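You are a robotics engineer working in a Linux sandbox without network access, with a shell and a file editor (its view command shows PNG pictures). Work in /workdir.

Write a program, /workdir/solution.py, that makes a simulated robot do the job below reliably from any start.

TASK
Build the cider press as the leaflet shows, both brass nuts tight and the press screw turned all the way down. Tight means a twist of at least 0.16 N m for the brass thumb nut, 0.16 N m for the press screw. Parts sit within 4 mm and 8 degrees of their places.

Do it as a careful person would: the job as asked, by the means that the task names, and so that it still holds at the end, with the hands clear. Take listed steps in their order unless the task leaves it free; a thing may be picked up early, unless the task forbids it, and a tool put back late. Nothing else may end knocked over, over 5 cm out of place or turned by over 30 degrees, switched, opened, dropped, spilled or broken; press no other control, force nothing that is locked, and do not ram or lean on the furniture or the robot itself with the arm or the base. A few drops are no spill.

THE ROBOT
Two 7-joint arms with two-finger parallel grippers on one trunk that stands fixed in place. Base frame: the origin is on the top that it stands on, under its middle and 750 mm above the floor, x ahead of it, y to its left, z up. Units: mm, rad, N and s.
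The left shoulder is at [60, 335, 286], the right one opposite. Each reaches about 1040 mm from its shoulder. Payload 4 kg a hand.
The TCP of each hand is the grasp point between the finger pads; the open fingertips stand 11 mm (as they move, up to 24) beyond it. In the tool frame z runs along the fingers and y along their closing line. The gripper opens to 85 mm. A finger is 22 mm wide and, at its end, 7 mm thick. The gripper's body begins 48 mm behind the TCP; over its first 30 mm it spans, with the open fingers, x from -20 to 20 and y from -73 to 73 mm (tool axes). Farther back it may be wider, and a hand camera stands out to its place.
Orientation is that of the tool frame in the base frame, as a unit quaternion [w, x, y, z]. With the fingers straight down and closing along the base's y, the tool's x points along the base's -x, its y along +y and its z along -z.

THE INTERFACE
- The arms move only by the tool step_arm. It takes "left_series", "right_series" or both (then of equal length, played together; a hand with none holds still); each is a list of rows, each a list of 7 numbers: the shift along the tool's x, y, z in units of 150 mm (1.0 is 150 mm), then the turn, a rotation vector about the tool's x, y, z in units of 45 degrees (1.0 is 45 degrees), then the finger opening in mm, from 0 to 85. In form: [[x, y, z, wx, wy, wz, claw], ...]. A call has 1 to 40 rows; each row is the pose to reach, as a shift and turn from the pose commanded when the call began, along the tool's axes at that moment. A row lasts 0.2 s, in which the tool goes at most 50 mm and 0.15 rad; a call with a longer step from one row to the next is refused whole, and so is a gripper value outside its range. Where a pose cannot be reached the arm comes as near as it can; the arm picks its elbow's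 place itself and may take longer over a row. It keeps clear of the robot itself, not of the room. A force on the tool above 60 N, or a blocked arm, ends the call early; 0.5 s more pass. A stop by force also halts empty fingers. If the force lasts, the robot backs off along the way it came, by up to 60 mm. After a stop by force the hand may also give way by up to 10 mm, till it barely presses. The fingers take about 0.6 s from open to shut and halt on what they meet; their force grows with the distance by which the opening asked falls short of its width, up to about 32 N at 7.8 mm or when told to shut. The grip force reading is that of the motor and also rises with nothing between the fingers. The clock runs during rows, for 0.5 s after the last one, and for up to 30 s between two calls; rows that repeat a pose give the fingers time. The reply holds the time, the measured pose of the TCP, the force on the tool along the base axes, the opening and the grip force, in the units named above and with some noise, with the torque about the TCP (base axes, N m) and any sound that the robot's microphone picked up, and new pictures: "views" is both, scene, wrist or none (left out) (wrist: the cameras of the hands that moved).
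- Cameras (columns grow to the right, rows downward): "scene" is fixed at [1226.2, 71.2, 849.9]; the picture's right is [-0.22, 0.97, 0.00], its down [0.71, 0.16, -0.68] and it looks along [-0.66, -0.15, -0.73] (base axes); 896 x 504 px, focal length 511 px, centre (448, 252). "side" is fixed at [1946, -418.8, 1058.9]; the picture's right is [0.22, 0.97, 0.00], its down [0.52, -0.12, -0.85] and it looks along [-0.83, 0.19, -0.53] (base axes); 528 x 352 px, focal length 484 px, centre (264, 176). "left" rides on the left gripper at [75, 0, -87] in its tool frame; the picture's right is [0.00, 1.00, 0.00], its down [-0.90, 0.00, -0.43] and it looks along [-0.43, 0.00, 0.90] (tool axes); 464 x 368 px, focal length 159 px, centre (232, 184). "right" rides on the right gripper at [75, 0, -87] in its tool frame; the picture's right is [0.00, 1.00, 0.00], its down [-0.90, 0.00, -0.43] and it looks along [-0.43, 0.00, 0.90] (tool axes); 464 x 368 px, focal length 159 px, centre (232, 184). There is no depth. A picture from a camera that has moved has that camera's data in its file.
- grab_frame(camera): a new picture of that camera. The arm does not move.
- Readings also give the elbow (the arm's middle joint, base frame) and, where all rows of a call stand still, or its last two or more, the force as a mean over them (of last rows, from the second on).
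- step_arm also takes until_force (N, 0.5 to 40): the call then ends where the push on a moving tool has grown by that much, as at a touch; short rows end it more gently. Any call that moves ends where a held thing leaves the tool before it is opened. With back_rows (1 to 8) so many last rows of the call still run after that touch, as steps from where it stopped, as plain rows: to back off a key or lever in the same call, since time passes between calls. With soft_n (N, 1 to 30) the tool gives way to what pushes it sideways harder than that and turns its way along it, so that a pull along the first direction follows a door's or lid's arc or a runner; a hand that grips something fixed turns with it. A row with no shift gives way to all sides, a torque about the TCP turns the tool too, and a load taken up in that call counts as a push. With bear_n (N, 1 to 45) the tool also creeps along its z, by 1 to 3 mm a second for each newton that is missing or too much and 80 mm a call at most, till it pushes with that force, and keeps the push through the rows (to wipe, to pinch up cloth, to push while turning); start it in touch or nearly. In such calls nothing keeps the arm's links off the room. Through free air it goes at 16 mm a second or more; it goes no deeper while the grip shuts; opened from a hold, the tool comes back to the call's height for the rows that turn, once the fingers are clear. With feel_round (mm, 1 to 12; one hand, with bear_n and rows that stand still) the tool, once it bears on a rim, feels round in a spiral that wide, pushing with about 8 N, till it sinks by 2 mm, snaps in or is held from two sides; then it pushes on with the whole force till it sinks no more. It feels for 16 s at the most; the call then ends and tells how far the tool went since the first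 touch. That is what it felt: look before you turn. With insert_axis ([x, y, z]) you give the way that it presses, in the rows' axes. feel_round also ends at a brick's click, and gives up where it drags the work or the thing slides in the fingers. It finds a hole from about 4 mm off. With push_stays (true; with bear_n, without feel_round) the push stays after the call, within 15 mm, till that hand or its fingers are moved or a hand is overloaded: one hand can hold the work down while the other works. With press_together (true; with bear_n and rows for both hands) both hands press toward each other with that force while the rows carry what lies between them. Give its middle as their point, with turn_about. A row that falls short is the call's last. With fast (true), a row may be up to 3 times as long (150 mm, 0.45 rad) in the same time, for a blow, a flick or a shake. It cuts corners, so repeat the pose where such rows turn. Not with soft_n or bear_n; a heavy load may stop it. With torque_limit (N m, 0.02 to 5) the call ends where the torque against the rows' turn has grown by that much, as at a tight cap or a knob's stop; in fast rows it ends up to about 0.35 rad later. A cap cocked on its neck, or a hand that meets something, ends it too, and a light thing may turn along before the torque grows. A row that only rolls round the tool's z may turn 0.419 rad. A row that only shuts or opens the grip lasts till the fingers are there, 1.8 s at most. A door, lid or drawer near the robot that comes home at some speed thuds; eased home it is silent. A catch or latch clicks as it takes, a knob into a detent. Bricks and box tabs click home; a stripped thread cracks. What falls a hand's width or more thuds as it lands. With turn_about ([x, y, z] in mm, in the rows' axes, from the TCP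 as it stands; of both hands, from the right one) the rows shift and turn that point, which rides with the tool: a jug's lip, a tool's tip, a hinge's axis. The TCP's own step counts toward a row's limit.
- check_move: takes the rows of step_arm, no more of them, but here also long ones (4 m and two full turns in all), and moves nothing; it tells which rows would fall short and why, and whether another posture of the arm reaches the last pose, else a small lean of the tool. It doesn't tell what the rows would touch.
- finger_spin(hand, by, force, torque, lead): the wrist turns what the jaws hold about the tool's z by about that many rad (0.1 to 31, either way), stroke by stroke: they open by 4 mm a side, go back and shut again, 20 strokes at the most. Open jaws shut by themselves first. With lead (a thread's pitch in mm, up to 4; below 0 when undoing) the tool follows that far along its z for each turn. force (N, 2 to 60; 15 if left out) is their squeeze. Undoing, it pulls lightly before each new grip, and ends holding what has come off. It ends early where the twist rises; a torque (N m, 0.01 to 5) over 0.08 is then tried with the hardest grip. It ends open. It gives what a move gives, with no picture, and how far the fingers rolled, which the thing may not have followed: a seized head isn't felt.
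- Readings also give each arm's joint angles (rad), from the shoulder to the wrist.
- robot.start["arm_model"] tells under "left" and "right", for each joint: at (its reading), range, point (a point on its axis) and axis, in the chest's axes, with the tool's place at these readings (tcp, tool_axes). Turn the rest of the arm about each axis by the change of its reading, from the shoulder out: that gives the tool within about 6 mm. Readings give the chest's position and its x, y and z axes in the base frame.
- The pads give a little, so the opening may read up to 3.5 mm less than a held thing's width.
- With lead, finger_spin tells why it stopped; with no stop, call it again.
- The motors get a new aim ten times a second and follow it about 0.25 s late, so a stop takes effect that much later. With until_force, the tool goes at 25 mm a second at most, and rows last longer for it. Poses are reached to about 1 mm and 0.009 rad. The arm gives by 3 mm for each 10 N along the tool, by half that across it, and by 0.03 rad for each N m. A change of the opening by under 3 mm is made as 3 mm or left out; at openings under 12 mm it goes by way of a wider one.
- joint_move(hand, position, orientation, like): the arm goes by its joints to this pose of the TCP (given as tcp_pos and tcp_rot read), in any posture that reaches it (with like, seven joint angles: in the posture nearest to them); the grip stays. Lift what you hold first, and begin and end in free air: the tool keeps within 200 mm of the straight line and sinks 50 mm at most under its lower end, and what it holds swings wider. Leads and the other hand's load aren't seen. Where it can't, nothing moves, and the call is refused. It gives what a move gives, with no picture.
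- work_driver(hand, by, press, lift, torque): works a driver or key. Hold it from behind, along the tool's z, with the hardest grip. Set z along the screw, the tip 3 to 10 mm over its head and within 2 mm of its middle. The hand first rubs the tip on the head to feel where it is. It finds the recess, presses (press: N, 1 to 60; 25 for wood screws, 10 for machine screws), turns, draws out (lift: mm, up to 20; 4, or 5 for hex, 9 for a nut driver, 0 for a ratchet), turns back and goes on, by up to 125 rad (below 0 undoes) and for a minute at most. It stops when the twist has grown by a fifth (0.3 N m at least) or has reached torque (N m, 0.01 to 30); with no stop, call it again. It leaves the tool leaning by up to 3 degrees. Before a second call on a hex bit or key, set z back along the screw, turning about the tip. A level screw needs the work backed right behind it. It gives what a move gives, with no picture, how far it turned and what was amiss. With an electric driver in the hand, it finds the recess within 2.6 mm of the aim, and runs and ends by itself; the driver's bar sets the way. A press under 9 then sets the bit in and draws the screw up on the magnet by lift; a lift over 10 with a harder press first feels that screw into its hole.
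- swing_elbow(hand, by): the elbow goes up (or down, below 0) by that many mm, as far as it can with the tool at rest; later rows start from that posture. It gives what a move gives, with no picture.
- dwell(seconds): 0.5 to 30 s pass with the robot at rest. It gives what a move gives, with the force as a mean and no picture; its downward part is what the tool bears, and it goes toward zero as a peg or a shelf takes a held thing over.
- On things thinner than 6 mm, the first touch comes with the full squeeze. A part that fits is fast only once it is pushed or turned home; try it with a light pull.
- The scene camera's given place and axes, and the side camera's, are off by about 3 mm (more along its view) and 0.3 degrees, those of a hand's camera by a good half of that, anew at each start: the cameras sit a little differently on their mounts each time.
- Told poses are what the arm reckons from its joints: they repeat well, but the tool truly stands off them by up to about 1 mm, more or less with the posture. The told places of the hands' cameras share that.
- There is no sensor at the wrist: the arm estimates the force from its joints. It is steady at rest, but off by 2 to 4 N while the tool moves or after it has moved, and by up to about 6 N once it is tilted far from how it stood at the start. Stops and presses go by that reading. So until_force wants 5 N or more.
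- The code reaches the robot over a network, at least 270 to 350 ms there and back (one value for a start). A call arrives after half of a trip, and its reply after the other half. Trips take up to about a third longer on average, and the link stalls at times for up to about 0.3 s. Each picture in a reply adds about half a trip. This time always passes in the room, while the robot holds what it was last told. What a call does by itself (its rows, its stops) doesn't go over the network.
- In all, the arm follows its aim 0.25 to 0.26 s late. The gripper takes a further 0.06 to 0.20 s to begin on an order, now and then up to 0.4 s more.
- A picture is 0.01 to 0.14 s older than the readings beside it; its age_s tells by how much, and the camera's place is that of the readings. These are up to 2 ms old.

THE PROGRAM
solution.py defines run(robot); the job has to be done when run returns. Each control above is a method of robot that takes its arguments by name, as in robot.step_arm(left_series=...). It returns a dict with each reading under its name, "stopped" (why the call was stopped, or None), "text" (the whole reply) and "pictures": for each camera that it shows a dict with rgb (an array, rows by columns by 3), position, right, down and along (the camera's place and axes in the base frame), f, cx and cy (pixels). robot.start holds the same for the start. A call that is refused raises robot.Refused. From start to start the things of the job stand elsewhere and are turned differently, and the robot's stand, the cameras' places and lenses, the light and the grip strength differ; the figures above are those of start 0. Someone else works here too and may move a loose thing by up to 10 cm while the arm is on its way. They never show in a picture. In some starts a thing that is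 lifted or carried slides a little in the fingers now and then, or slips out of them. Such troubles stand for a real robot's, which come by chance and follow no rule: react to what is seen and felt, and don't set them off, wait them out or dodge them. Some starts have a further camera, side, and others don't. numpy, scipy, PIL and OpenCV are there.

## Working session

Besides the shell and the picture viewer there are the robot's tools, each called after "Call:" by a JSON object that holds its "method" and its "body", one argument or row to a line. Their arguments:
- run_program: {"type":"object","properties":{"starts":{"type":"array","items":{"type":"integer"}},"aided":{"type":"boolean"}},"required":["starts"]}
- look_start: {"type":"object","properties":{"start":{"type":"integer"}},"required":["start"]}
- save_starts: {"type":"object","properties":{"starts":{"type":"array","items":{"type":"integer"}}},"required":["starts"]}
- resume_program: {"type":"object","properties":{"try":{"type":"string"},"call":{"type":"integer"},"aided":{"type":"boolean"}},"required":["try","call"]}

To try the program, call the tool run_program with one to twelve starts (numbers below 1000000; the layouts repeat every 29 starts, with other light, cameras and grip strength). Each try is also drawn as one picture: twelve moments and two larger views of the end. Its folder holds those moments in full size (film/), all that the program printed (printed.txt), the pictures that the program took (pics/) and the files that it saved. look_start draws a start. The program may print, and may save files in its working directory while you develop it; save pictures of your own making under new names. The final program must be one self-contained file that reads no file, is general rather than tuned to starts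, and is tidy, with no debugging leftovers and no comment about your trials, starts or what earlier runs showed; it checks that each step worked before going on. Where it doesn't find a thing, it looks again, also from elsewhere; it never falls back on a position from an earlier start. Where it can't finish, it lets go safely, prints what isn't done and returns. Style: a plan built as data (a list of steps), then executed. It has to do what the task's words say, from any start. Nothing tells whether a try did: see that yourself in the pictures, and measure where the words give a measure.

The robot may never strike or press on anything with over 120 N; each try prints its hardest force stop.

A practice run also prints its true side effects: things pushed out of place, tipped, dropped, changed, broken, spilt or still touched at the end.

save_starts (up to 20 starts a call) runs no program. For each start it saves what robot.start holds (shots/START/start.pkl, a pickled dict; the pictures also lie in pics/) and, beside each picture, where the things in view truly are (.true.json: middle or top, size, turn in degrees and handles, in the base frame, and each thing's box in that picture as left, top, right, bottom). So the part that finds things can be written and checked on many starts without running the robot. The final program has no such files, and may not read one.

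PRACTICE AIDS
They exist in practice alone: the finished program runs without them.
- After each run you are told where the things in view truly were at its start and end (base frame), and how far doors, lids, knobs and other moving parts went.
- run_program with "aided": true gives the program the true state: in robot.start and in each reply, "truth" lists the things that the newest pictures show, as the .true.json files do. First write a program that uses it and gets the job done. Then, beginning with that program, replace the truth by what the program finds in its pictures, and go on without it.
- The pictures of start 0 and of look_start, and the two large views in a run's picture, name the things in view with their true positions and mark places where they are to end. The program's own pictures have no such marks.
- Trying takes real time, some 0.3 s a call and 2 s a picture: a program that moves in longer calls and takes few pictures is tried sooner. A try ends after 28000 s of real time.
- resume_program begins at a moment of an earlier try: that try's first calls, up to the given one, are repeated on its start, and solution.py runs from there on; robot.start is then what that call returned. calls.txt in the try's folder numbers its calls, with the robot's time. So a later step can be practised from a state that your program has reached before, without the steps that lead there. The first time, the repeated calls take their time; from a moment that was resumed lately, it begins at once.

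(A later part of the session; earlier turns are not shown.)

```bash
cd /workdir && cat src/70_work.py src/80_build.py
```

```text
# ---------------------------------------------------------------- getting about

CRUISE_HEIGHTS = (0, 140, 180, 220, 260, 300, 340, 380)
TALLEST_LOOSE = 100.0
LOOKING_OPENING = 24.0
GREAT_PROMISE = 1.0
CALIBRATION_TOUR = ((-60, 340, -100), (60, 230, -100), (0, 230, 0), (-40, 230, 100))
SURVEY_TOUR = ((-330, 60), (-320, -110), (-170, -130), (-130, 110), (50, -140), (110, 130), (230, -120), (300, 60),
               (410, -70))


def outlooks():
    """Attitudes of the hand, with a line of sight of its camera and what each costs."""
    leans = [(np.eye(4), 0.0)] + [(turn(circle(lean, azimuth)), 0.8 * lean)
                                  for lean in (20 * DEG, 40 * DEG) for azimuth in all_round(8)]
    sights = [(unit(np.array(sight)), cost) for sight, cost in
              (((-0.25, 0, 1), 0.0), ((-0.15, 0.5, 1), 0.15), ((-0.15, -0.5, 1), 0.15))]
    for (lean, lean_cost), yaw, (sight, sight_cost) in itertools.product(leans, all_round(12), sights):
        attitude = lean @ pointing_down(yaw)
        yield attitude, carry(attitude, sight), lean_cost + sight_cost


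OUTLOOK_ATTITUDES, OUTLOOK_SIGHTS, OUTLOOK_COSTS = map(np.array, zip(*outlooks()))


class Worker:
    """The robot at its bench: it moves the arms about and looks at things."""

    def __init__(self, robot):
        self.robot = robot
        self.arms = [Arm(robot, "left"), Arm(robot, "right")]
        self.bench = Bench()
        self.surveys = itertools.count()

    def use(self, arm):
        if arm is not self.arm:
            self.park()
            self.arm = arm

    def park(self):
        arm = self.arm
        if arm.is_tangled():
            with contextlib.suppress(Trouble):
                arm.run_through(arm.path([arm.raised(arm.aim, arm.home[2, 3])], CRUISE_STRIDE))
            arm.untangle()
        self.travel(arm.home)

    def travel(self, goal):
        """Goes up, across and down to the goal, on the lowest route that is clear and suits the arm."""
        arm, routes = self.arm, []

        def room(poses, floor=-np.inf):
            body = arm.body(poses, max(arm.width, arm.opening), arm.load)
            return min(self.bench.room(body), (body[:, 2] - floor).min() + 15)

        least_room = 0.8 * min(room([arm.aim]), room([goal]), 12) - 0.6
        least_ease = min(arm.ease(arm.aim), arm.ease(goal), 0) - 0.15
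        for height, righted in itertools.product(CRUISE_HEIGHTS, (0, 0.5, 1)):
            stops = [arm.raised(arm.aim, height, righted), arm.raised(goal, height, righted), goal]
            rising, across, whole = (arm.route(stops[:count]) for count in (1, 2, 3))
            cramped = max(18 - room(across[len(rising) - 1:], TALLEST_LOOSE), least_room - room(whole), 0)
            strained = max(least_ease - arm.ease(np.array(whole)).min(), 0)
            routes.append((cramped + 8 * strained, whole))
            if not cramped and not strained:
                break
        arm.cruise(min(routes, key=lambda route: route[0])[1])

    def look(self):
        return self.arm.look(self.bench.press)

    def look_at(self, target, distance, earlier=(), arms=None, ignore=None, through=False):
        """A new view of the target from about this distance, and from another side than the earlier ones.
        With through, it does not matter what stands before the target."""
        options = []
        for arm, stretch in itertools.product(arms or self.arms, (1, 1.25, 1.6, 2.2)):
            eyes = target - stretch * distance * OUTLOOK_SIGHTS
            poses = OUTLOOK_ATTITUDES.copy()
            poses[:, :3, 3] = eyes - poses[:, :3, :3] @ CAMERA_PLACE
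            ease = arm.ease(poses)
            merit = ease - OUTLOOK_COSTS - np.log(stretch) - 0.15 * (arm is not self.arm)
            merit -= 0.03 * np.abs(arm.posture(poses).roll - arm.posture(arm.aim).roll)
            for view in earlier:
                merit -= ramp(angle_between(eyes - target, view.eye - target), 40 * DEG, 0)
            options += [(merit[k], arm, poses[k], eyes[k]) for k in np.flatnonzero(ease > 0.1)]
        for _, arm, pose, eye in sorted(options, key=lambda option: -option[0]):
            if ((through or in_sight(target[None], eye, self.bench.screens(ignore))[0])
                    and self.bench.room(arm.body([pose], LOOKING_OPENING, arm.load)) > 14):
                self.use(arm)
                arm.opening = LOOKING_OPENING
                self.travel(pose)
                return self.look()
        raise NoOutlook("there is no clear place to look from")

    def look_round(self, target, distance, count=2, ignore=None, through=False):
        """Views of the target from so many sides, all with the same camera."""
        views = []
        for _ in range(count):
            views.append(self.look_at(target, distance, views, views and [self.arm], ignore, through))
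        return views

    def room_views(self):
        cameras = [name for name in self.robot.start["pictures"] if name in ("scene", "side")]
        return [View(self.robot.grab_frame(camera=name)["pictures"][name], self.bench.press) for name in cameras]

    def calibrate(self):
        """Looks at the sieve from several sides, to learn the press's pose and how the camera sits on the hand.
        Gives the views, or None if they do not show the sieve."""
        arm, bench, views = self.arm, self.bench, []
        outward = heading(bench.press[:3, 3] - arm.shoulder)
        for aside, height, yaw in CALIBRATION_TOUR:
            eye = shift(carry(bench.press, height * Z)) @ pointing_down(outward + yaw * DEG) @ shift(aside * Y)
            pose = eye @ shift(-CAMERA_PLACE)
            while bench.room(arm.body([pose], arm.opening)) < 18:
                pose = shift(0, 0, 10) @ pose
            self.travel(pose)
            views.append(self.look())
            rough = fit_sieve(views[-1:], bench.press, arm.mount, 16)
            if rough and len(views) < 3:
                bench.press = rough[0]
        fine = fit_sieve(views, bench.press, arm.mount, 6, 1)
        if not fine:
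            return None
        bench.press, arm.mount = fine
        for view in views:
            view.press, view.pose = bench.press, view.told @ arm.mount
        return views

    def sight_press(self, views):
        """Finds the press roughly; if these views do not show it, with the hands moved out of the way."""
        self.bench.press = find_press(views)
        if self.bench.press is None:
            for arm in self.arms:
                arm.untangle()
            self.bench.press = find_press(self.room_views() + [arm.look(None) for arm in self.arms])
        if self.bench.press is None:
            raise Trouble("the base of the press was not found")

    def get_bearings(self):
        """Finds the press, takes both hands out of the way and calibrates their cameras. Gives the views taken."""
        hands, pictures = {arm.side: (arm.pose, arm.width) for arm in self.arms}, self.robot.start["pictures"]
        self.sight_press([View(pictures[name], hand=hands.get(name)) for name in pictures])
        for arm in self.arms:
            self.arm, arm.opening = arm, LOOKING_OPENING
            self.park()
        views = []
        for arm in self.arms:
            self.use(arm)
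            tour = self.calibrate()
            if not tour:
                self.sight_press([self.look()] + self.room_views())
                tour = self.calibrate()
            if not tour:
                raise Trouble("the sieve of the press was not found")
            views += tour
        self.bench.loose = [Thing(STAVE, self.bench.press @ place) for place in RACK_PLACES]
        return views

    def leads(self, kinds, count, views, far_views):
        """Fits of what may be things of these kinds, each with a place and its promise: first round where one was
        lost, then wherever the views have their colour."""
        bench = self.bench
        for lost in [thing for thing in reversed(bench.lost) if thing.kind in kinds]:
            with contextlib.suppress(NoOutlook):
                place = np.r_[lost.core[:2], 30]
                fit = locate(lost.kind, place, self.look_round(place, 230, 4, through=True), bench, spread=WIDE)
                if fit.support > FAINT:
                    yield fit, place, GREAT_PROMISE
        for place, match in likely_places(kinds[0], views + far_views, bench, count + 4):
            yield best_of(locate(kind, place, views, bench) for kind in kinds), place, match

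    def search(self, kinds, count, views, far_views):
        """Adds up to so many things of these kinds to the loose ones. Doubtful places get a closer look:
        at once if they promise much, else after all leads."""
        bench, doubtful = self.bench, []
        enough = len(bench.loose) + count

        def look_closer(place):
            with contextlib.suppress(NoOutlook):
                close = self.look_round(place, 170 + kinds[0].size / 2, 3)
                fit = best_of(locate(kind, place, close, bench) for kind in kinds)
                if fit.support > CLEAR:
                    bench.loose.insert(0, Thing(fit.kind, fit.pose))

        for fit, place, promise in self.leads(kinds, count, views, far_views):
            place = carry(fit.pose, fit.kind.core) if fit.support > FAINT else place + (BOARD_TOP * Z + fit.kind.core)
            if fit.support > LOOK_ALIKES[kinds]:
                bench.loose.insert(0, Thing(fit.kind, fit.pose))
            elif promise >= GREAT_PROMISE:
                look_closer(place)
            else:
                doubtful.append((fit.support + promise, place))
            if len(bench.loose) == enough:
                return
        for _, place in sorted(doubtful, key=lambda pair: -pair[0]):
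            if len(bench.loose) < enough:
                look_closer(place)

    def survey(self, wanted, earlier=()):
        """Looks all over the bench, checks the known loose things and searches for the missing ones."""
        bench, views = self.bench, list(earlier)
        aside = circle(25, 2.4 * next(self.surveys))
        for place in SURVEY_TOUR:
            with contextlib.suppress(NoOutlook):
                views.append(self.look_at(carry(bench.press, aside + (*place, 45)), 260, through=True))
        far_views = self.room_views()
        bench.leaflet = bench.leaflet or find_leaflet(views + far_views, bench)
        bench.cloth = find_cloth(views + far_views, bench)
        for thing in [thing for thing in bench.loose if not is_still_there(thing, views, bench)]:
            bench.loose.remove(thing)
            bench.lost.append(thing)

        def missing(kinds):
            return sum(kind in kinds for kind in wanted) - sum(thing.kind in kinds for thing in bench.loose)

        for kinds in LOOK_ALIKES:
            if missing(kinds) > 0:
                self.search(kinds, missing(kinds), views, far_views)
            if missing(kinds) <= 0:
                bench.lost = [thing for thing in bench.lost if thing.kind not in kinds]


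# ---------------------------------------------------------------- building

HOVER = 10.0
TRIES, MOVES = 10, 5
PECKS = np.r_[circle(1.1, all_round(6)[[0, 3, 1, 4, 2, 5]]), circle(2.3, all_round(10))]

# Seat is the part's pose in the press, and guide the thing that it is sighted against. The other numbers are heights
# over the seat: where the way in begins, where the hand lets go, and how much higher it may come to a stop.
Place = namedtuple("Place", "title kind seat guide mouth let_go slack most_lean", defaults=(0.0, 5.0, MOST_LEAN))
# Seat is the part's pose when it is all the way down, and travel how far the thread takes it.
Tighten = namedtuple("Tighten", "title kind seat travel pitch torque")


class Builder(Worker):
    """Carries out the steps of a plan."""

    def __init__(self, robot, plan):
        super().__init__(robot)
        self.to_do = list(plan)

    @property
    def wanted(self):
        return [step.kind for step in self.to_do if isinstance(step, Place)]

    @property
    def ready_arms(self):
        return sorted(self.arms, key=lambda arm: arm is not self.arm)

    def examine(self, kind):
        """A loose thing of this kind. Unless the rack holds it in place, it is looked at closely from two sides."""
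        bench = self.bench
        kinds = next(kinds for kinds in LOOK_ALIKES if kind in kinds)
        things = [thing for thing in bench.loose if thing.kind in kinds]
        for thing in sorted(things, key=lambda thing: thing.kind is not kind):
            if bench.rack_place(thing.kind, thing.pose) is not None:
                return thing
            views = self.look_round(thing.core, 120 + kind.size / 2, ignore=thing)
            fit = best_of(locate(other, thing.core, views, bench, thing) for other in kinds if other in self.wanted)
            if fit.support < FAIR:
                bench.loose.remove(thing)
                raise Trouble(f"the {thing.kind.name} is no longer where it was", thing)
            thing.kind, thing.pose = fit.kind, fit.pose
            if fit.kind is kind:
                return thing
        bench.loose = [thing for thing in bench.loose if thing not in things]
        raise Trouble(f"no {kind.name} was found")

    def take_hold(self, thing, transfer):
        """Comes up to the thing, makes sure that it is still there, and shuts the fingers on it."""
        self.use(transfer.arm)
        arm = self.arm
        arm.opening = transfer.opening
        self.travel(thing.pose @ transfer.grasp @ shift(0, 0, -APPROACH))
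        if self.bench.rack_place(thing.kind, thing.pose) is None:
            fit = refit(thing.kind, thing.pose, [self.look()], self.bench, thing)
            if fit.support < FAINT:
                raise Trouble(f"the {thing.kind.name} is no longer where it was")
            thing.pose = fit.pose
        hand = thing.pose @ transfer.grasp
        arm.creep(hand @ shift(0, 0, 10 - APPROACH), hand)
        arm.grip(0)
        if not -4 < arm.width - transfer.width < (7 if thing.kind is SCREW else 3):
            arm.grip(transfer.opening)
            raise Trouble(f"the fingers did not shut on the {thing.kind.name} as they should")

    def pick_up(self, thing, transfer):
        try:
            self.take_hold(thing, transfer)
        except Trouble:
            self.bench.lost.append(thing)
            raise
        finally:
            self.bench.loose.remove(thing)
        arm = self.arm
        off = untwist(inverse(arm.pose) @ thing.pose @ transfer.grasp) * (1, 0, 1, 0, 1, 0)
        arm.load = Load(thing.kind, twist(off) @ inverse(transfer.grasp), arm.width, thing.pose)
        arm.creep(shift(0, 0, APPROACH) @ arm.aim)

    def see_load(self, view):
        """Finds how the part now sits in the fingers. The long parts may turn there, and the hoop sags."""
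        arm, kind = self.arm, self.arm.load.kind
        pads = arm.pose @ shift(0, 0, fingertip(arm.load.width) - 8)
        play = (1.5, 0.3, 1e-2, 0.03 if kind is HOOP else 1e-3, 0.02, 0.03 if kind in (HOOP, BEAM) else 1e-3)
        near, far = (refine(kind, arm.held.pose, [view], play, pivot=pads, reaches=reaches)
                     for reaches in (REACHES, (7, 5) + REACHES))
        fit = far if 0.85 * far.support > near.support else near
        if fit.support > FAINT:
            arm.load = arm.load._replace(pose=inverse(arm.pose) @ fit.pose)

    def see_guide(self, kind, view):
        """How far what the part goes onto stands from where it was taken to be."""
        bench, arm = self.bench, self.arm
        if kind is BASE:
            sighted = fit_sieve([view], bench.press, arm.mount, 5)
            return sighted[0] @ inverse(bench.press) if sighted else np.eye(4)
        guide = next(thing for thing in bench.seated if thing.kind is kind)
        fit = refine(kind, guide.pose, [view], LEVEL_PLAY, bench.screens(guide) + [arm.held])
        return fit.pose @ inverse(guide.pose) if fit.support > FAINT else np.eye(4)

    def work_in(self, goal, low_enough):
        """Lowers the part to its goal; where it meets a rim, tries a little to each side.
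        Tells whether it got there."""
        arm = self.arm
        hand = goal @ inverse(arm.load.pose)
        offset, lowest = np.zeros(3), np.inf
        arm.creep(shift(0, 0, arm.aim[2, 3] - hand[2, 3] - 3) @ hand)
        while True:
            arm.feel(shift(offset - 6 * Z) @ hand)
            height = arm.pose[2, 3] - hand[2, 3]
            if height < low_enough:
                return True
            if height < lowest - 2.5:
                lowest, offsets = height, iter(offset + PECKS)
            backed_off = shift(offset + (height + 4) * Z) @ hand
            offset = next(offsets, None)
            if offset is None:
                return False
            arm.run_through(arm.path([backed_off, shift(offset + (height + 4) * Z) @ hand], 4.0))

    def let_go(self):
        arm = self.arm
        width, arm.load = arm.load.width, None
        arm.grip(width + LET_GO_BY)
        arm.creep(arm.aim @ shift(0, 0, -APPROACH))

    def set_down(self, goal):
        """Puts the part down on the bench."""
        arm = self.arm
        self.travel(shift(0, 0, APPROACH) @ goal @ inverse(arm.load.pose))
        self.see_load(self.look())
        self.work_in(goal, 10.0)
        self.bench.loose.insert(0, Thing(arm.load.kind, goal))
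        self.let_go()

    def drag(self, thing, arm, hand, step):
        """Slides the thing along under the shut fingertips."""
        self.use(arm)
        arm.opening = 0.0
        self.travel(shift(0, 0, APPROACH) @ hand)
        arm.feel(shift(0, 0, -5) @ hand)
        arm.run_through(arm.path([step @ arm.aim], 6.0), bear_n=8)
        thing.pose = step @ thing.pose
        arm.creep(shift(0, 0, APPROACH) @ arm.aim)

    def move_aside(self, thing, plan_finish):
        """Brings a thing that lies awkwardly to where it is easier to take."""
        transfer = plan_regrasp(thing, plan_finish, self.bench, self.ready_arms)
        if transfer:
            self.pick_up(thing, transfer)
            self.set_down(transfer.goal)
            return
        drag = plan_drag(thing, self.bench, self.ready_arms)
        if not drag:
            self.bench.loose.sort(key=lambda other: other is thing)
            raise Trouble(f"there is no way to take the {thing.kind.name}")
        self.drag(thing, *drag)

    def fetch(self, step):
        """Picks up a part so that it can go on its seat, and gives the goal there."""
        def plan_finish(thing, bench):
            goals = shift(0, 0, step.let_go) @ bench.press @ step.seat @ step.kind.fits
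            return plan_transfer(thing, goals, bench, self.ready_arms, step.most_lean, step.mouth - step.let_go + HOVER)

        for _ in range(MOVES):
            thing = self.examine(step.kind)
            transfer = plan_finish(thing, self.bench)
            if transfer:
                self.pick_up(thing, transfer)
                return transfer.goal
            self.move_aside(thing, plan_finish)
        raise Trouble(f"the {step.kind.name} could not be stood upright")

    def see_seated(self, thing, views, rises=(0,)):
        """The best fit of a part on its seat or this far above it, however it is turned."""
        screens = self.bench.screens(thing)
        spins = (0, 20 * DEG, -20 * DEG) if thing.kind is SCREW else (0,)
        play = (1.5, 1.5, 1e-3 if len(views) == 1 else 2, 0.01, 0.01, 0.1)
        return best_of(refine(thing.kind, shift(0, 0, rise) @ thing.pose @ turn(Z * spin), views, play, screens)
                       for rise in rises for spin in spins)

    def check_seat(self, thing, least=FAIR):
        """Makes sure that the pictures show the part on its seat: from where the hand is, else from two more sides."""
        def agrees(fit):
            return fit.support > least and np.linalg.norm(carry(fit.pose, thing.kind.core) - thing.core) < 4

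        views = [self.look()]
        if agrees(self.see_seated(thing, views)):
            return
        for _ in range(2):
            views.append(self.look_at(thing.top, 150, views, ignore=thing))
        if not agrees(self.see_seated(thing, views, np.arange(0, 25, 4))):
            raise Trouble(f"the {thing.kind.name} is not on its seat")

    def place(self, step):
        """Fetches a part and puts it on its seat."""
        goal = self.fetch(step)
        arm = self.arm
        self.travel(shift(0, 0, step.mouth - step.let_go + HOVER) @ goal @ inverse(arm.load.pose))
        view = self.look()
        self.see_load(view)
        if not self.work_in(self.see_guide(step.guide, view) @ goal, step.slack):
            raise Trouble(f"the {step.kind.name} does not go in")
        with self.bench.presume_seated(Thing(step.kind, shift(0, 0, -step.let_go) @ goal)) as thing:
            self.let_go()
            self.check_seat(thing)

    def fell_into_place(self, step):
        """Whether a part that was lost right over its seat has dropped onto it."""
        bench, thing = self.bench, Thing(step.kind, self.bench.press @ step.seat)
        for lost in bench.lost:
            if lost.kind is step.kind and np.linalg.norm((lost.core - thing.core)[:2]) < 30:
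                bench.lost.remove(lost)
                with contextlib.suppress(Trouble), bench.presume_seated(thing):
                    self.check_seat(thing, CLEAR)
                return thing in bench.seated
        return False

    def tighten(self, step):
        """Turns a part down its thread until it resists with the torque asked."""
        bench = self.bench
        seat = bench.press @ step.seat
        thing = min((thing for thing in bench.seated if thing.kind is step.kind),
                    key=lambda thing: np.linalg.norm(thing.pose[:3, 3] - seat[:3, 3]))
        transfer = plan_transfer(thing, thing.pose @ step.kind.twins, bench, self.ready_arms, 0.0)
        if not transfer:
            raise Trouble(f"there is no way to take the {step.kind.name}")
        self.take_hold(thing, transfer)
        arm = self.arm
        arm.feel(shift(0, 0, -4) @ arm.aim, 6)
        start = arm.pose[2, 3]
        while True:
            arm.follow(self.robot.finger_spin(hand=arm.side, by=31, force=15, torque=step.torque, lead=step.pitch))
            if arm.reply["stopped"] or start - arm.pose[2, 3] > step.travel + 5:
                break
        outcome, arm.opening = arm.reply["stopped"], arm.width
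        arm.creep(shift(0, 0, APPROACH) @ arm.aim)
        if "torque" not in (outcome or ""):
            raise Trouble(f"the {step.kind.name} did not get tight")
        thing.pose = frame(thing.pose[:3, :3], seat[:3, 3])
        self.check_seat(thing)

    def back_out(self):
        """Lifts the hand clear, and puts down what it holds where that came from, to be looked for anew."""
        arm = self.arm
        way_up = arm.path([arm.raised(arm.aim, arm.aim[2, 3] + APPROACH)], 8.0)
        self.attempt("lift the hand", lambda: arm.play(way_up, until_force=25))
        if arm.is_tangled():
            self.park()
        if arm.load:
            self.set_down(arm.load.origin)
            self.bench.lost.append(self.bench.loose.pop(0))

    def attempt(self, title, action, *arguments):
        """Does the action; on trouble, tells of it. Gives whether all went well."""
        try:
            action(*arguments)
        except (Trouble, self.robot.Refused) as trouble:
            print(f"{title}: {trouble}")
            if isinstance(trouble, Trouble) and trouble.lost:
                self.bench.lost.append(trouble.lost)
            return False
        return True

    def do(self, step):
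        (self.place if isinstance(step, Place) else self.tighten)(step)

    def do_again(self, step):
        self.back_out()
        if not (isinstance(step, Place) and self.fell_into_place(step)):
            self.survey(self.wanted)
            self.do(step)

    def carry_out(self, step):
        """Tries a step several times, looking round anew in between. Tells whether it was done."""
        return any(self.attempt(step.title, action, step) for action in [self.do] + [self.do_again] * (TRIES - 1))

    def build(self):
        if not self.attempt("take stock", lambda: self.survey(self.wanted, self.get_bearings())):
            return
        while self.to_do and self.carry_out(self.to_do[0]):
            self.to_do.pop(0)
        if self.to_do:
            self.attempt("let go", self.back_out)
        self.attempt("take the hand away", self.park)


def make_plan():
    """The leaflet's steps. The ring of staves is closed last on the side of the rack."""
    plan = []
    for number, slot in enumerate((0, 11, 1, 10, 2, 9, 3, 8, 5, 6, 4, 7), 1):
        seat = turn(Z * SLOT_ANGLES[slot]) @ shift(SLOT_RADIUS, 0, SLOT_FLOOR)
        plan.append(Place(f"set stave {number}", STAVE, seat, BASE, mouth=88, slack=9, most_lean=30 * DEG))
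    plan += [Place("put the hoop over the posts", HOOP, shift(0, 0, HOOP_SEAT), BASE, mouth=89, let_go=20, slack=1),
             Place("put the plunger in", PLUNGER, shift(0, 0, SIEVE_TOP), BASE, mouth=73),
             Place("put the cap on the plunger", CAP, shift(0, 0, 120), PLUNGER, mouth=10),
             Place("put the beam on the posts", BEAM, shift(0, 0, BEAM_SEAT), HOOP, mouth=30)]
    for number, post in enumerate(POST_PLACES, 1):
        plan += [Place(f"put nut {number} on", NUT, shift(*post, 172.5), BEAM, mouth=8.5, slack=4.5, most_lean=0),
                 Tighten(f"tighten nut {number}", NUT, shift(*post, 165), travel=9, pitch=1.25, torque=0.3)]
    return plan + [Place("put the screw into the beam", SCREW, shift(0, 0, 145), BEAM, mouth=24, slack=6),
                   Tighten("turn the screw down", SCREW, shift(0, 0, 137), travel=9, pitch=1.5, torque=0.3)]


def run(robot):
    builder = Builder(robot, make_plan())
    builder.build()
    print("Not done: " + "; ".join(step.title for step in builder.to_do) if builder.to_do else "The press is built.")
```

```bash
cd /workdir && cat src/40_arm.py src/50_bench.py; sed -n 1,40p src/10_geometry.py
```

```text
# ---------------------------------------------------------------- moving

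UPPER_ARM, FOREARM, WRIST_TO_TCP, ROOM_ROUND_LINKS = 421.0, 314.0, 310.0, 64.0
CRUISE_STRIDE = 35.0
Posture = namedtuple("Posture", "elbow wrist length lean bend sway roll")
Load = namedtuple("Load", "kind pose width origin")


def roll_between(start, end):
    """The roll about the tool's axis that is left once that axis has swung into place."""
    return heading((swing(start[:3, 2], end[:3, 2]) @ start)[:3, :3].T @ end[:3, 0])


def poses_between(start, end, stride, full_turns=0):
    """Poses in even steps up to the end: the tool's axis swings over while the tool rolls about it."""
    lean, way = untwist(swing(start[:3, 2], end[:3, 2]))[3:], end[:3, 3] - start[:3, 3]
    roll = roll_between(start, end) + 2 * np.pi * full_turns
    rows = max(np.linalg.norm(way) / stride, np.linalg.norm([roll, *lean]) / 0.14, 1e-6)
    return [frame((turn(share * lean) @ start @ turn(share * roll * Z))[:3, :3], start[:3, 3] + share * way)
            for share in np.linspace(0, 1, int(np.ceil(rows)) + 1)[1:]]


class Arm:
    """One arm with its hand and camera."""

    def __init__(self, robot, side):
        self.robot, self.side = robot, side
        self.model = model = {name: np.array(value) for name, value in robot.start["arm_model"][side].items()}
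        self.chest = frame(np.transpose(robot.start["chest axes"]), robot.start["chest position"])
        self.shoulder = carry(self.chest, model["point"][1])
        self.swivel_sense = np.sign(model["axis"][0][2])
        self.roll_sense = np.sign(np.dot(model["axis"][6], model["tool_axes"][2]))
        outward = np.sign(self.shoulder[1])
        self.home = shift(self.shoulder + (450, 150 * outward, 54)) @ pointing_down(-outward)
        self.mount = np.eye(4)
        self.load = None
        self.follow(robot.start)
        self.opening = min(self.width, 85.0)

    @property
    def held(self):
        return Thing(self.load.kind, self.pose @ self.load.pose)

    def follow(self, reply, wanted=None):
        """Takes in the readings and keeps track of the commanded pose (aim), from which the next rows count.
        Tells whether the wanted pose was reached."""
        w, x, y, z = reply[self.side + "_tcp_rot"]
        self.pose = frame(Rotation.from_quat([x, y, z, w]).as_matrix(), reply[self.side + "_tcp_pos"])
        self.width = reply[self.side + "_grip_width"]
        self.elbow = np.array(reply[self.side + "_elbow"])
        self.joints = np.array(reply[self.side + "_joint angles"])
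        self.reply = reply
        off = None if wanted is None else untwist(inverse(wanted) @ self.pose)
        if off is None or np.abs(off / np.repeat([7, 0.05], 3)).max() > 1:
            self.aim, self.doubt = self.pose, 1.0
            return False
        self.doubt = min(1.0, self.doubt + np.linalg.norm(wanted[:3, 3] - self.aim[:3, 3]) / 800)
        self.aim = wanted @ twist(off * self.doubt)
        self.doubt = max(0.2, self.doubt / (1 + self.doubt))
        return True

    def look(self, press):
        self.play([self.aim], views="wrist")
        return View(self.reply["pictures"][self.side], press, (self.pose, self.width), self.mount)

    def posture(self, poses):
        """How the arm stands at these poses with its elbow up: the wrist's distance from the shoulder,
        how far the upper arm leans out, how much the wrist bends, how far aside from downward, and its roll."""
        wrist = poses[..., :3, 3] - WRIST_TO_TCP * poses[..., :3, 2]
        length = np.linalg.norm(wrist - self.shoulder, axis=-1, keepdims=True)
        out = (wrist - self.shoulder) / length
        along = np.clip((length ** 2 + UPPER_ARM ** 2 - FOREARM ** 2) / (2 * length), -UPPER_ARM, UPPER_ARM)
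        elbow = self.shoulder + along * out + np.sqrt(UPPER_ARM ** 2 - along ** 2) * unit(Z - out * out[..., 2:])
        lean = angle_between(out, Z) - np.arccos(along[..., 0] / UPPER_ARM)
        forearm, aside = unit(wrist - elbow), unit(np.cross(Z, out))
        x, y, z = np.einsum("...i,...ij->j...", forearm, poses[..., :3, :3])
        sway = angle_between(poses[..., :3, 2] - z[..., None] * forearm, np.cross(aside, forearm))
        return Posture(elbow, wrist, length[..., 0], lean, np.arccos(np.clip(z, -1, 1)), sway, -np.arctan2(y, x))

    def leeway(self, points):
        """How far the points stay from the other arm, which leans forward from its shoulder."""
        ahead = points[..., 0] - self.shoulder[0] - 0.4 * np.maximum(points[..., 2] - self.shoulder[2], 0)
        return np.hypot(ahead, points[..., 1] + self.shoulder[1])

    def ease(self, poses):
        """How well the arm reaches these poses, clear of the robot itself: below 0 not at all, 1 with room to spare."""
        _, wrist, length, lean, bend, sway, roll = self.posture(poses)
        leeway = np.minimum(self.leeway(wrist), self.leeway(carry_each(poses, CAMERA_PLACE[None])[..., 0, :]) + 12)
        return np.min([np.ones_like(length), (722 - length) / 60, (length - 260) / 40, (lean - 0.12) / 0.35,
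                       (bend - 0.3) / 0.3, (1.95 - bend) / 0.2, (2 - sway) / 0.6, (2.7 - np.abs(roll)) / 0.5,
                       (wrist[..., 0] - 130) / 40, (leeway - 112) / 30], 0)

    def body(self, poses, opening, load=None):
        """Points on the arm, the hand and its load at these poses, each with the room to keep round it."""
        poses, skin = np.array(poses), hand_skin(round(opening))
        if load:
            skin = np.r_[skin, np.insert(carry(load.pose, load.kind.skin), 3, 0.0, 1)]
        hand = np.c_[carry_each(poses, skin[:, :3]).reshape(-1, 3), np.tile(skin[:, 3], len(poses))]
        elbow, wrist = self.posture(poses)[:2]
        links = np.r_[np.linspace(0.8 * self.shoulder + 0.2 * elbow, elbow, 12), np.linspace(elbow, wrist, 10)]
        return np.r_[hand, np.insert(links.reshape(-1, 3), 3, ROOM_ROUND_LINKS, 1)]

    def raised(self, pose, height, righted=0.0):
        """The pose lifted to at least this height, with this share of its lean taken out, and moved in or out
        as far as the arm's reach then asks. A righted hand keeps the roll of its wrist."""
        if pose[2, 3] >= height and not righted:
            return pose
        roll = self.posture(pose).roll
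        attitude = turn(righted * untwist(swing(pose[:3, 2], -Z))[3:]) @ pose
        pose = frame(attitude[:3, :3], (*pose[:2, 3], max(pose[2, 3], height)))
        inward = unit((self.shoulder - self.posture(pose).wrist) * (1, 1, 0))
        while self.posture(pose).length > 705:
            pose = shift(5 * inward) @ pose
        while self.posture(pose).lean < 0.12 and self.posture(pose).length < 700:
            pose = shift(-5 * inward) @ pose
        return pose @ turn(Z * (roll - self.posture(pose).roll)) if righted else pose

    def path(self, stops, stride):
        """Poses from the present aim through the stops, by the shortest way."""
        return [pose for start, end in zip([self.aim, *stops], stops) for pose in poses_between(start, end, stride)]

    def route(self, stops):
        """Poses from the present aim through the stops, rolling the way that keeps the wrist off its stop."""
        poses, wound = [self.aim], self.joints[6] * self.roll_sense
        for end in stops:
            shortest, end_roll = wound + roll_between(poses[-1], end), self.posture(end).roll
            wound = end_roll if abs(end_roll) < 2.8 else shortest
            poses += poses_between(poses[-1], end, CRUISE_STRIDE, round((wound - shortest) / (2 * np.pi)))
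        return poses[1:]

    def play(self, poses, views="none", **options):
        """Runs through the poses, in as many calls as it takes. Tells whether something stopped the arm."""
        while poses:
            moves = [untwist(inverse(self.aim) @ pose) for pose in poses[:40]]
            count = next((k for k, move in enumerate(moves) if np.linalg.norm(move[3:]) > 2.8), len(moves))
            rows = [[*(move[:3] / 150).tolist(), *(move[3:] / (45 * DEG)).tolist(), float(self.opening)]
                    for move in moves[:count]]
            end, poses = poses[count - 1], poses[count:]
            reply = self.robot.step_arm(views=views, **{self.side + "_series": rows}, **options)
            reached = self.follow(reply, None if reply["stopped"] else end)
            if self.load and self.width < self.load.width - 3:
                raise self.load_trouble()
            if reply["stopped"]:
                return True
            if not reached:
                raise Trouble(f"the {self.side} arm fell short of its pose")
        return False

    def load_trouble(self):
        """What it means that the fingers have shut further on their load."""
        part = self.held
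        if self.width < 3 or "left the tool" in (self.reply["stopped"] or ""):
            self.load = None
            return Trouble(f"the {part.kind.name} slipped out of the fingers", part)
        self.load = self.load._replace(width=self.width)
        return Trouble(f"the {part.kind.name} turned in the fingers")

    def run_through(self, poses, **options):
        """Plays the poses where nothing should be in the way."""
        if self.play(poses, **options):
            raise Trouble(f"the {self.side} arm was stopped: {self.reply['stopped']}")

    def cruise(self, poses):
        """Moves through free air in short legs, bringing the elbow up after each."""
        for first in range(0, len(poses), 10):
            self.run_through(poses[first:first + 10])
            self.lift_elbow()

    def creep(self, *stops):
        """Moves slowly between things, and gives up on meeting one."""
        self.run_through(self.path(stops, 8.0), until_force=16)

    def feel(self, stop, force=7):
        """Moves on to a light touch; tells whether there was one."""
        return self.play(self.path([stop], 3.0), until_force=force)

    def grip(self, opening):
        self.opening = opening
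        self.play([self.aim])

    def lift_elbow(self):
        sag = self.posture(self.pose).elbow[2] - self.elbow[2]
        if sag > 15:
            self.follow(self.robot.swing_elbow(hand=self.side, by=float(min(sag, 200))), self.aim)

    def is_tangled(self):
        """Whether the joints stand otherwise than posture takes them to."""
        return min(self.joints[1] + 0.2, self.joints[3], self.joints[5]) < 0 or np.abs(self.joints[[2, 4]]).max() > 2.3

    def pose_at(self, joints):
        model, pose = self.model, self.chest
        for point, axis, angle in zip(model["point"], model["axis"], joints - model["at"]):
            pose = pose @ shift(point) @ turn(axis * angle) @ shift(-point)
        return pose @ frame(model["tool_axes"].T, model["tcp"])

    def go_by_joints(self, joints):
        pose = self.pose_at(joints)
        x, y, z, w = Rotation.from_matrix(pose[:3, :3]).as_quat().tolist()
        self.follow(self.robot.joint_move(hand=self.side, position=pose[:3, 3].tolist(), orientation=[w, x, y, z],
                                          like=joints.tolist()))

    def untangle(self):
        """Goes by the joints to over its home, elbow up: in one move, or else in small ones that stay high."""
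        _, wrist, _, lean, bend, _, roll = self.posture(self.home)
        goal = np.array([self.swivel_sense * heading(wrist - self.shoulder), lean, 0, 1.15, 0, bend,
                         self.roll_sense * roll])
        for count in (1, 12):
            way = np.linspace(self.joints, goal, count + 1)[1:]
            if all(self.pose_at(joints)[2, 3] > min(self.pose[2, 3], 280) - 20 for joints in way):
                with contextlib.suppress(self.robot.Refused):
                    for joints in way:
                        self.go_by_joints(joints)
                    return
        raise Trouble(f"the {self.side} arm finds no way home")


# ---------------------------------------------------------------- the bench

class Thing:
    def __init__(self, kind, pose):
        self.kind, self.pose = kind, pose

    @property
    def middle(self):
        return carry(self.pose, self.kind.bounds.middle)

    @property
    def core(self):
        return carry(self.pose, self.kind.core)

    @property
    def top(self):
        return np.r_[self.core[:2], carry(self.pose, self.kind.skin)[:, 2].max()]


class Bench:
    """What is known to stand where."""

    def __init__(self):
        self.press = None
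        self.leaflet = None
        self.cloth = None
        self.loose = []
        self.seated = []
        self.lost = []

    def obstacles(self):
        """Each thing with the doubt about its place. Until the leaflet is found, all behind the board is shut."""
        leaflet = self.leaflet or Thing(BACKDROP, self.press @ shift(0, BOARD.high[1] + 15, 0) @ LEAFLET_LEAN)
        fixed = [Thing(BASE, self.press), Thing(RACK, self.press)] + self.seated
        loose = self.loose + [self.cloth] * bool(self.cloth)
        return [(thing, 0.0) for thing in fixed] + [(thing, 2.5) for thing in loose] + [(leaflet, 6.0)]

    def imagine(self, thing, pose):
        """The loose thing and the bench as they would be with the thing at this pose."""
        moved, after = Thing(thing.kind, pose), copy.copy(self)
        after.loose = [moved if other is thing else other for other in self.loose]
        return moved, after

    @contextlib.contextmanager
    def presume_seated(self, thing):
        """Counts the part as seated, and as lost if there is trouble."""
        self.seated.append(thing)
        try:
            yield thing
        except Trouble:
            self.lost.append(self.seated.pop())
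            raise

    def above_ground(self, points):
        """The distance of points from the table and the board."""
        return np.minimum(points[..., 2], BOARD.distance(carry(inverse(self.press), points)))

    def room(self, body, ignore=None, enough=20.0):
        """The least distance between the body's points and anything on the bench."""
        body = body[body[:, 2] - body[:, 3] < 300]
        return self.room_beside(body, ignore, np.min(self.above_ground(body[:, :3]) - body[:, 3], initial=enough))

    def room_beside(self, body, ignore, least):
        """The same as room, the ground left out."""
        points, keep = body[:, :3], body[:, 3]
        for thing, doubt in self.obstacles():
            radius = thing.kind.size + doubt + max(least, 0)
            near = np.square(points - thing.middle).sum(1) < np.square(radius + keep)
            if thing is not ignore and near.any():
                local = carry(inverse(thing.pose), points[near])
                least = min(least, (distance_to(thing.kind.solids, local) - keep[near]).min() - doubt)
        return least

    def relief(self, middle, step, half, ignore):
        """The heights of all that stands round the middle, on a grid along the axes of that pose."""
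        ticks = np.arange(-half, half + 1) * step
        ground = carry(middle, plane_grid(ticks, ticks))
        heights = np.where(self.above_ground(ground + 5 * Z) < 0, BOARD_TOP, 0).astype(np.float32)
        skins = [carry(thing.pose, thing.kind.skin) for thing in self.screens(ignore)]
        points = carry(inverse(middle), np.concatenate(skins))
        cells = np.round(points[:, :2] / step).astype(int) + half
        inside = np.all((cells >= 0) & (cells <= 2 * half), 1)
        np.maximum.at(heights, tuple(cells[inside].T), points[inside, 2])
        return ndimage.grey_closing(heights, size=(int(7 / step) + 1,) * 2)

    def doubt_of(self, kind, points):
        """How much of its credit a sighting loses at these points: the shadows in the rack look like brass."""
        return 0.3 * (kind.colour == "warm") * (OVER_RACK.distance(carry(inverse(self.press), points)) < 0)

    def rack_place(self, kind, pose):
        """The pose squared up between the rack's rails, if it is that of a stave standing there; else None."""
        local = inverse(self.press) @ pose
        x, y, z = max(carry(local, [0 * Z, 2 * kind.core]), key=lambda end: end[2])
        column = min(RACK_COLUMNS, key=lambda column: abs(column - x))
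        if kind is STAVE and abs(x - column) < 8 and -110 < y < 70 and 88 < z < 114 and abs(local[2, 2]) > 0.95:
            return self.press @ shift(column, y, BOARD_TOP)
        return None

    def screens(self, ignore=None):
        """What may stand between a camera and a part."""
        return [thing for thing, _ in self.obstacles() if thing is not ignore and thing.kind is not BACKDROP]
import contextlib
import copy
import functools
import itertools
from collections import namedtuple

import cv2
import numpy as np
from scipy import ndimage, optimize
from scipy.spatial.transform import Rotation


class Trouble(Exception):
    """A step did not work out. Lost is the part that is in doubt since, as it was last known."""

    def __init__(self, message, lost=None):
        super().__init__(message)
        self.lost = lost


class NoOutlook(Trouble):
    """No hand camera can be brought to see a place."""


# ---------------------------------------------------------------- geometry
# Poses are 4 x 4 matrices; lengths are in mm, angles in rad.

X, Y, Z = np.eye(3)
DEG = np.pi / 180


def frame(axes=None, origin=(0, 0, 0)):
    pose = np.eye(4)
    if axes is not None:
        pose[:3, :3] = axes
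    pose[:3, 3] = origin
    return pose


def shift(*offset):
```

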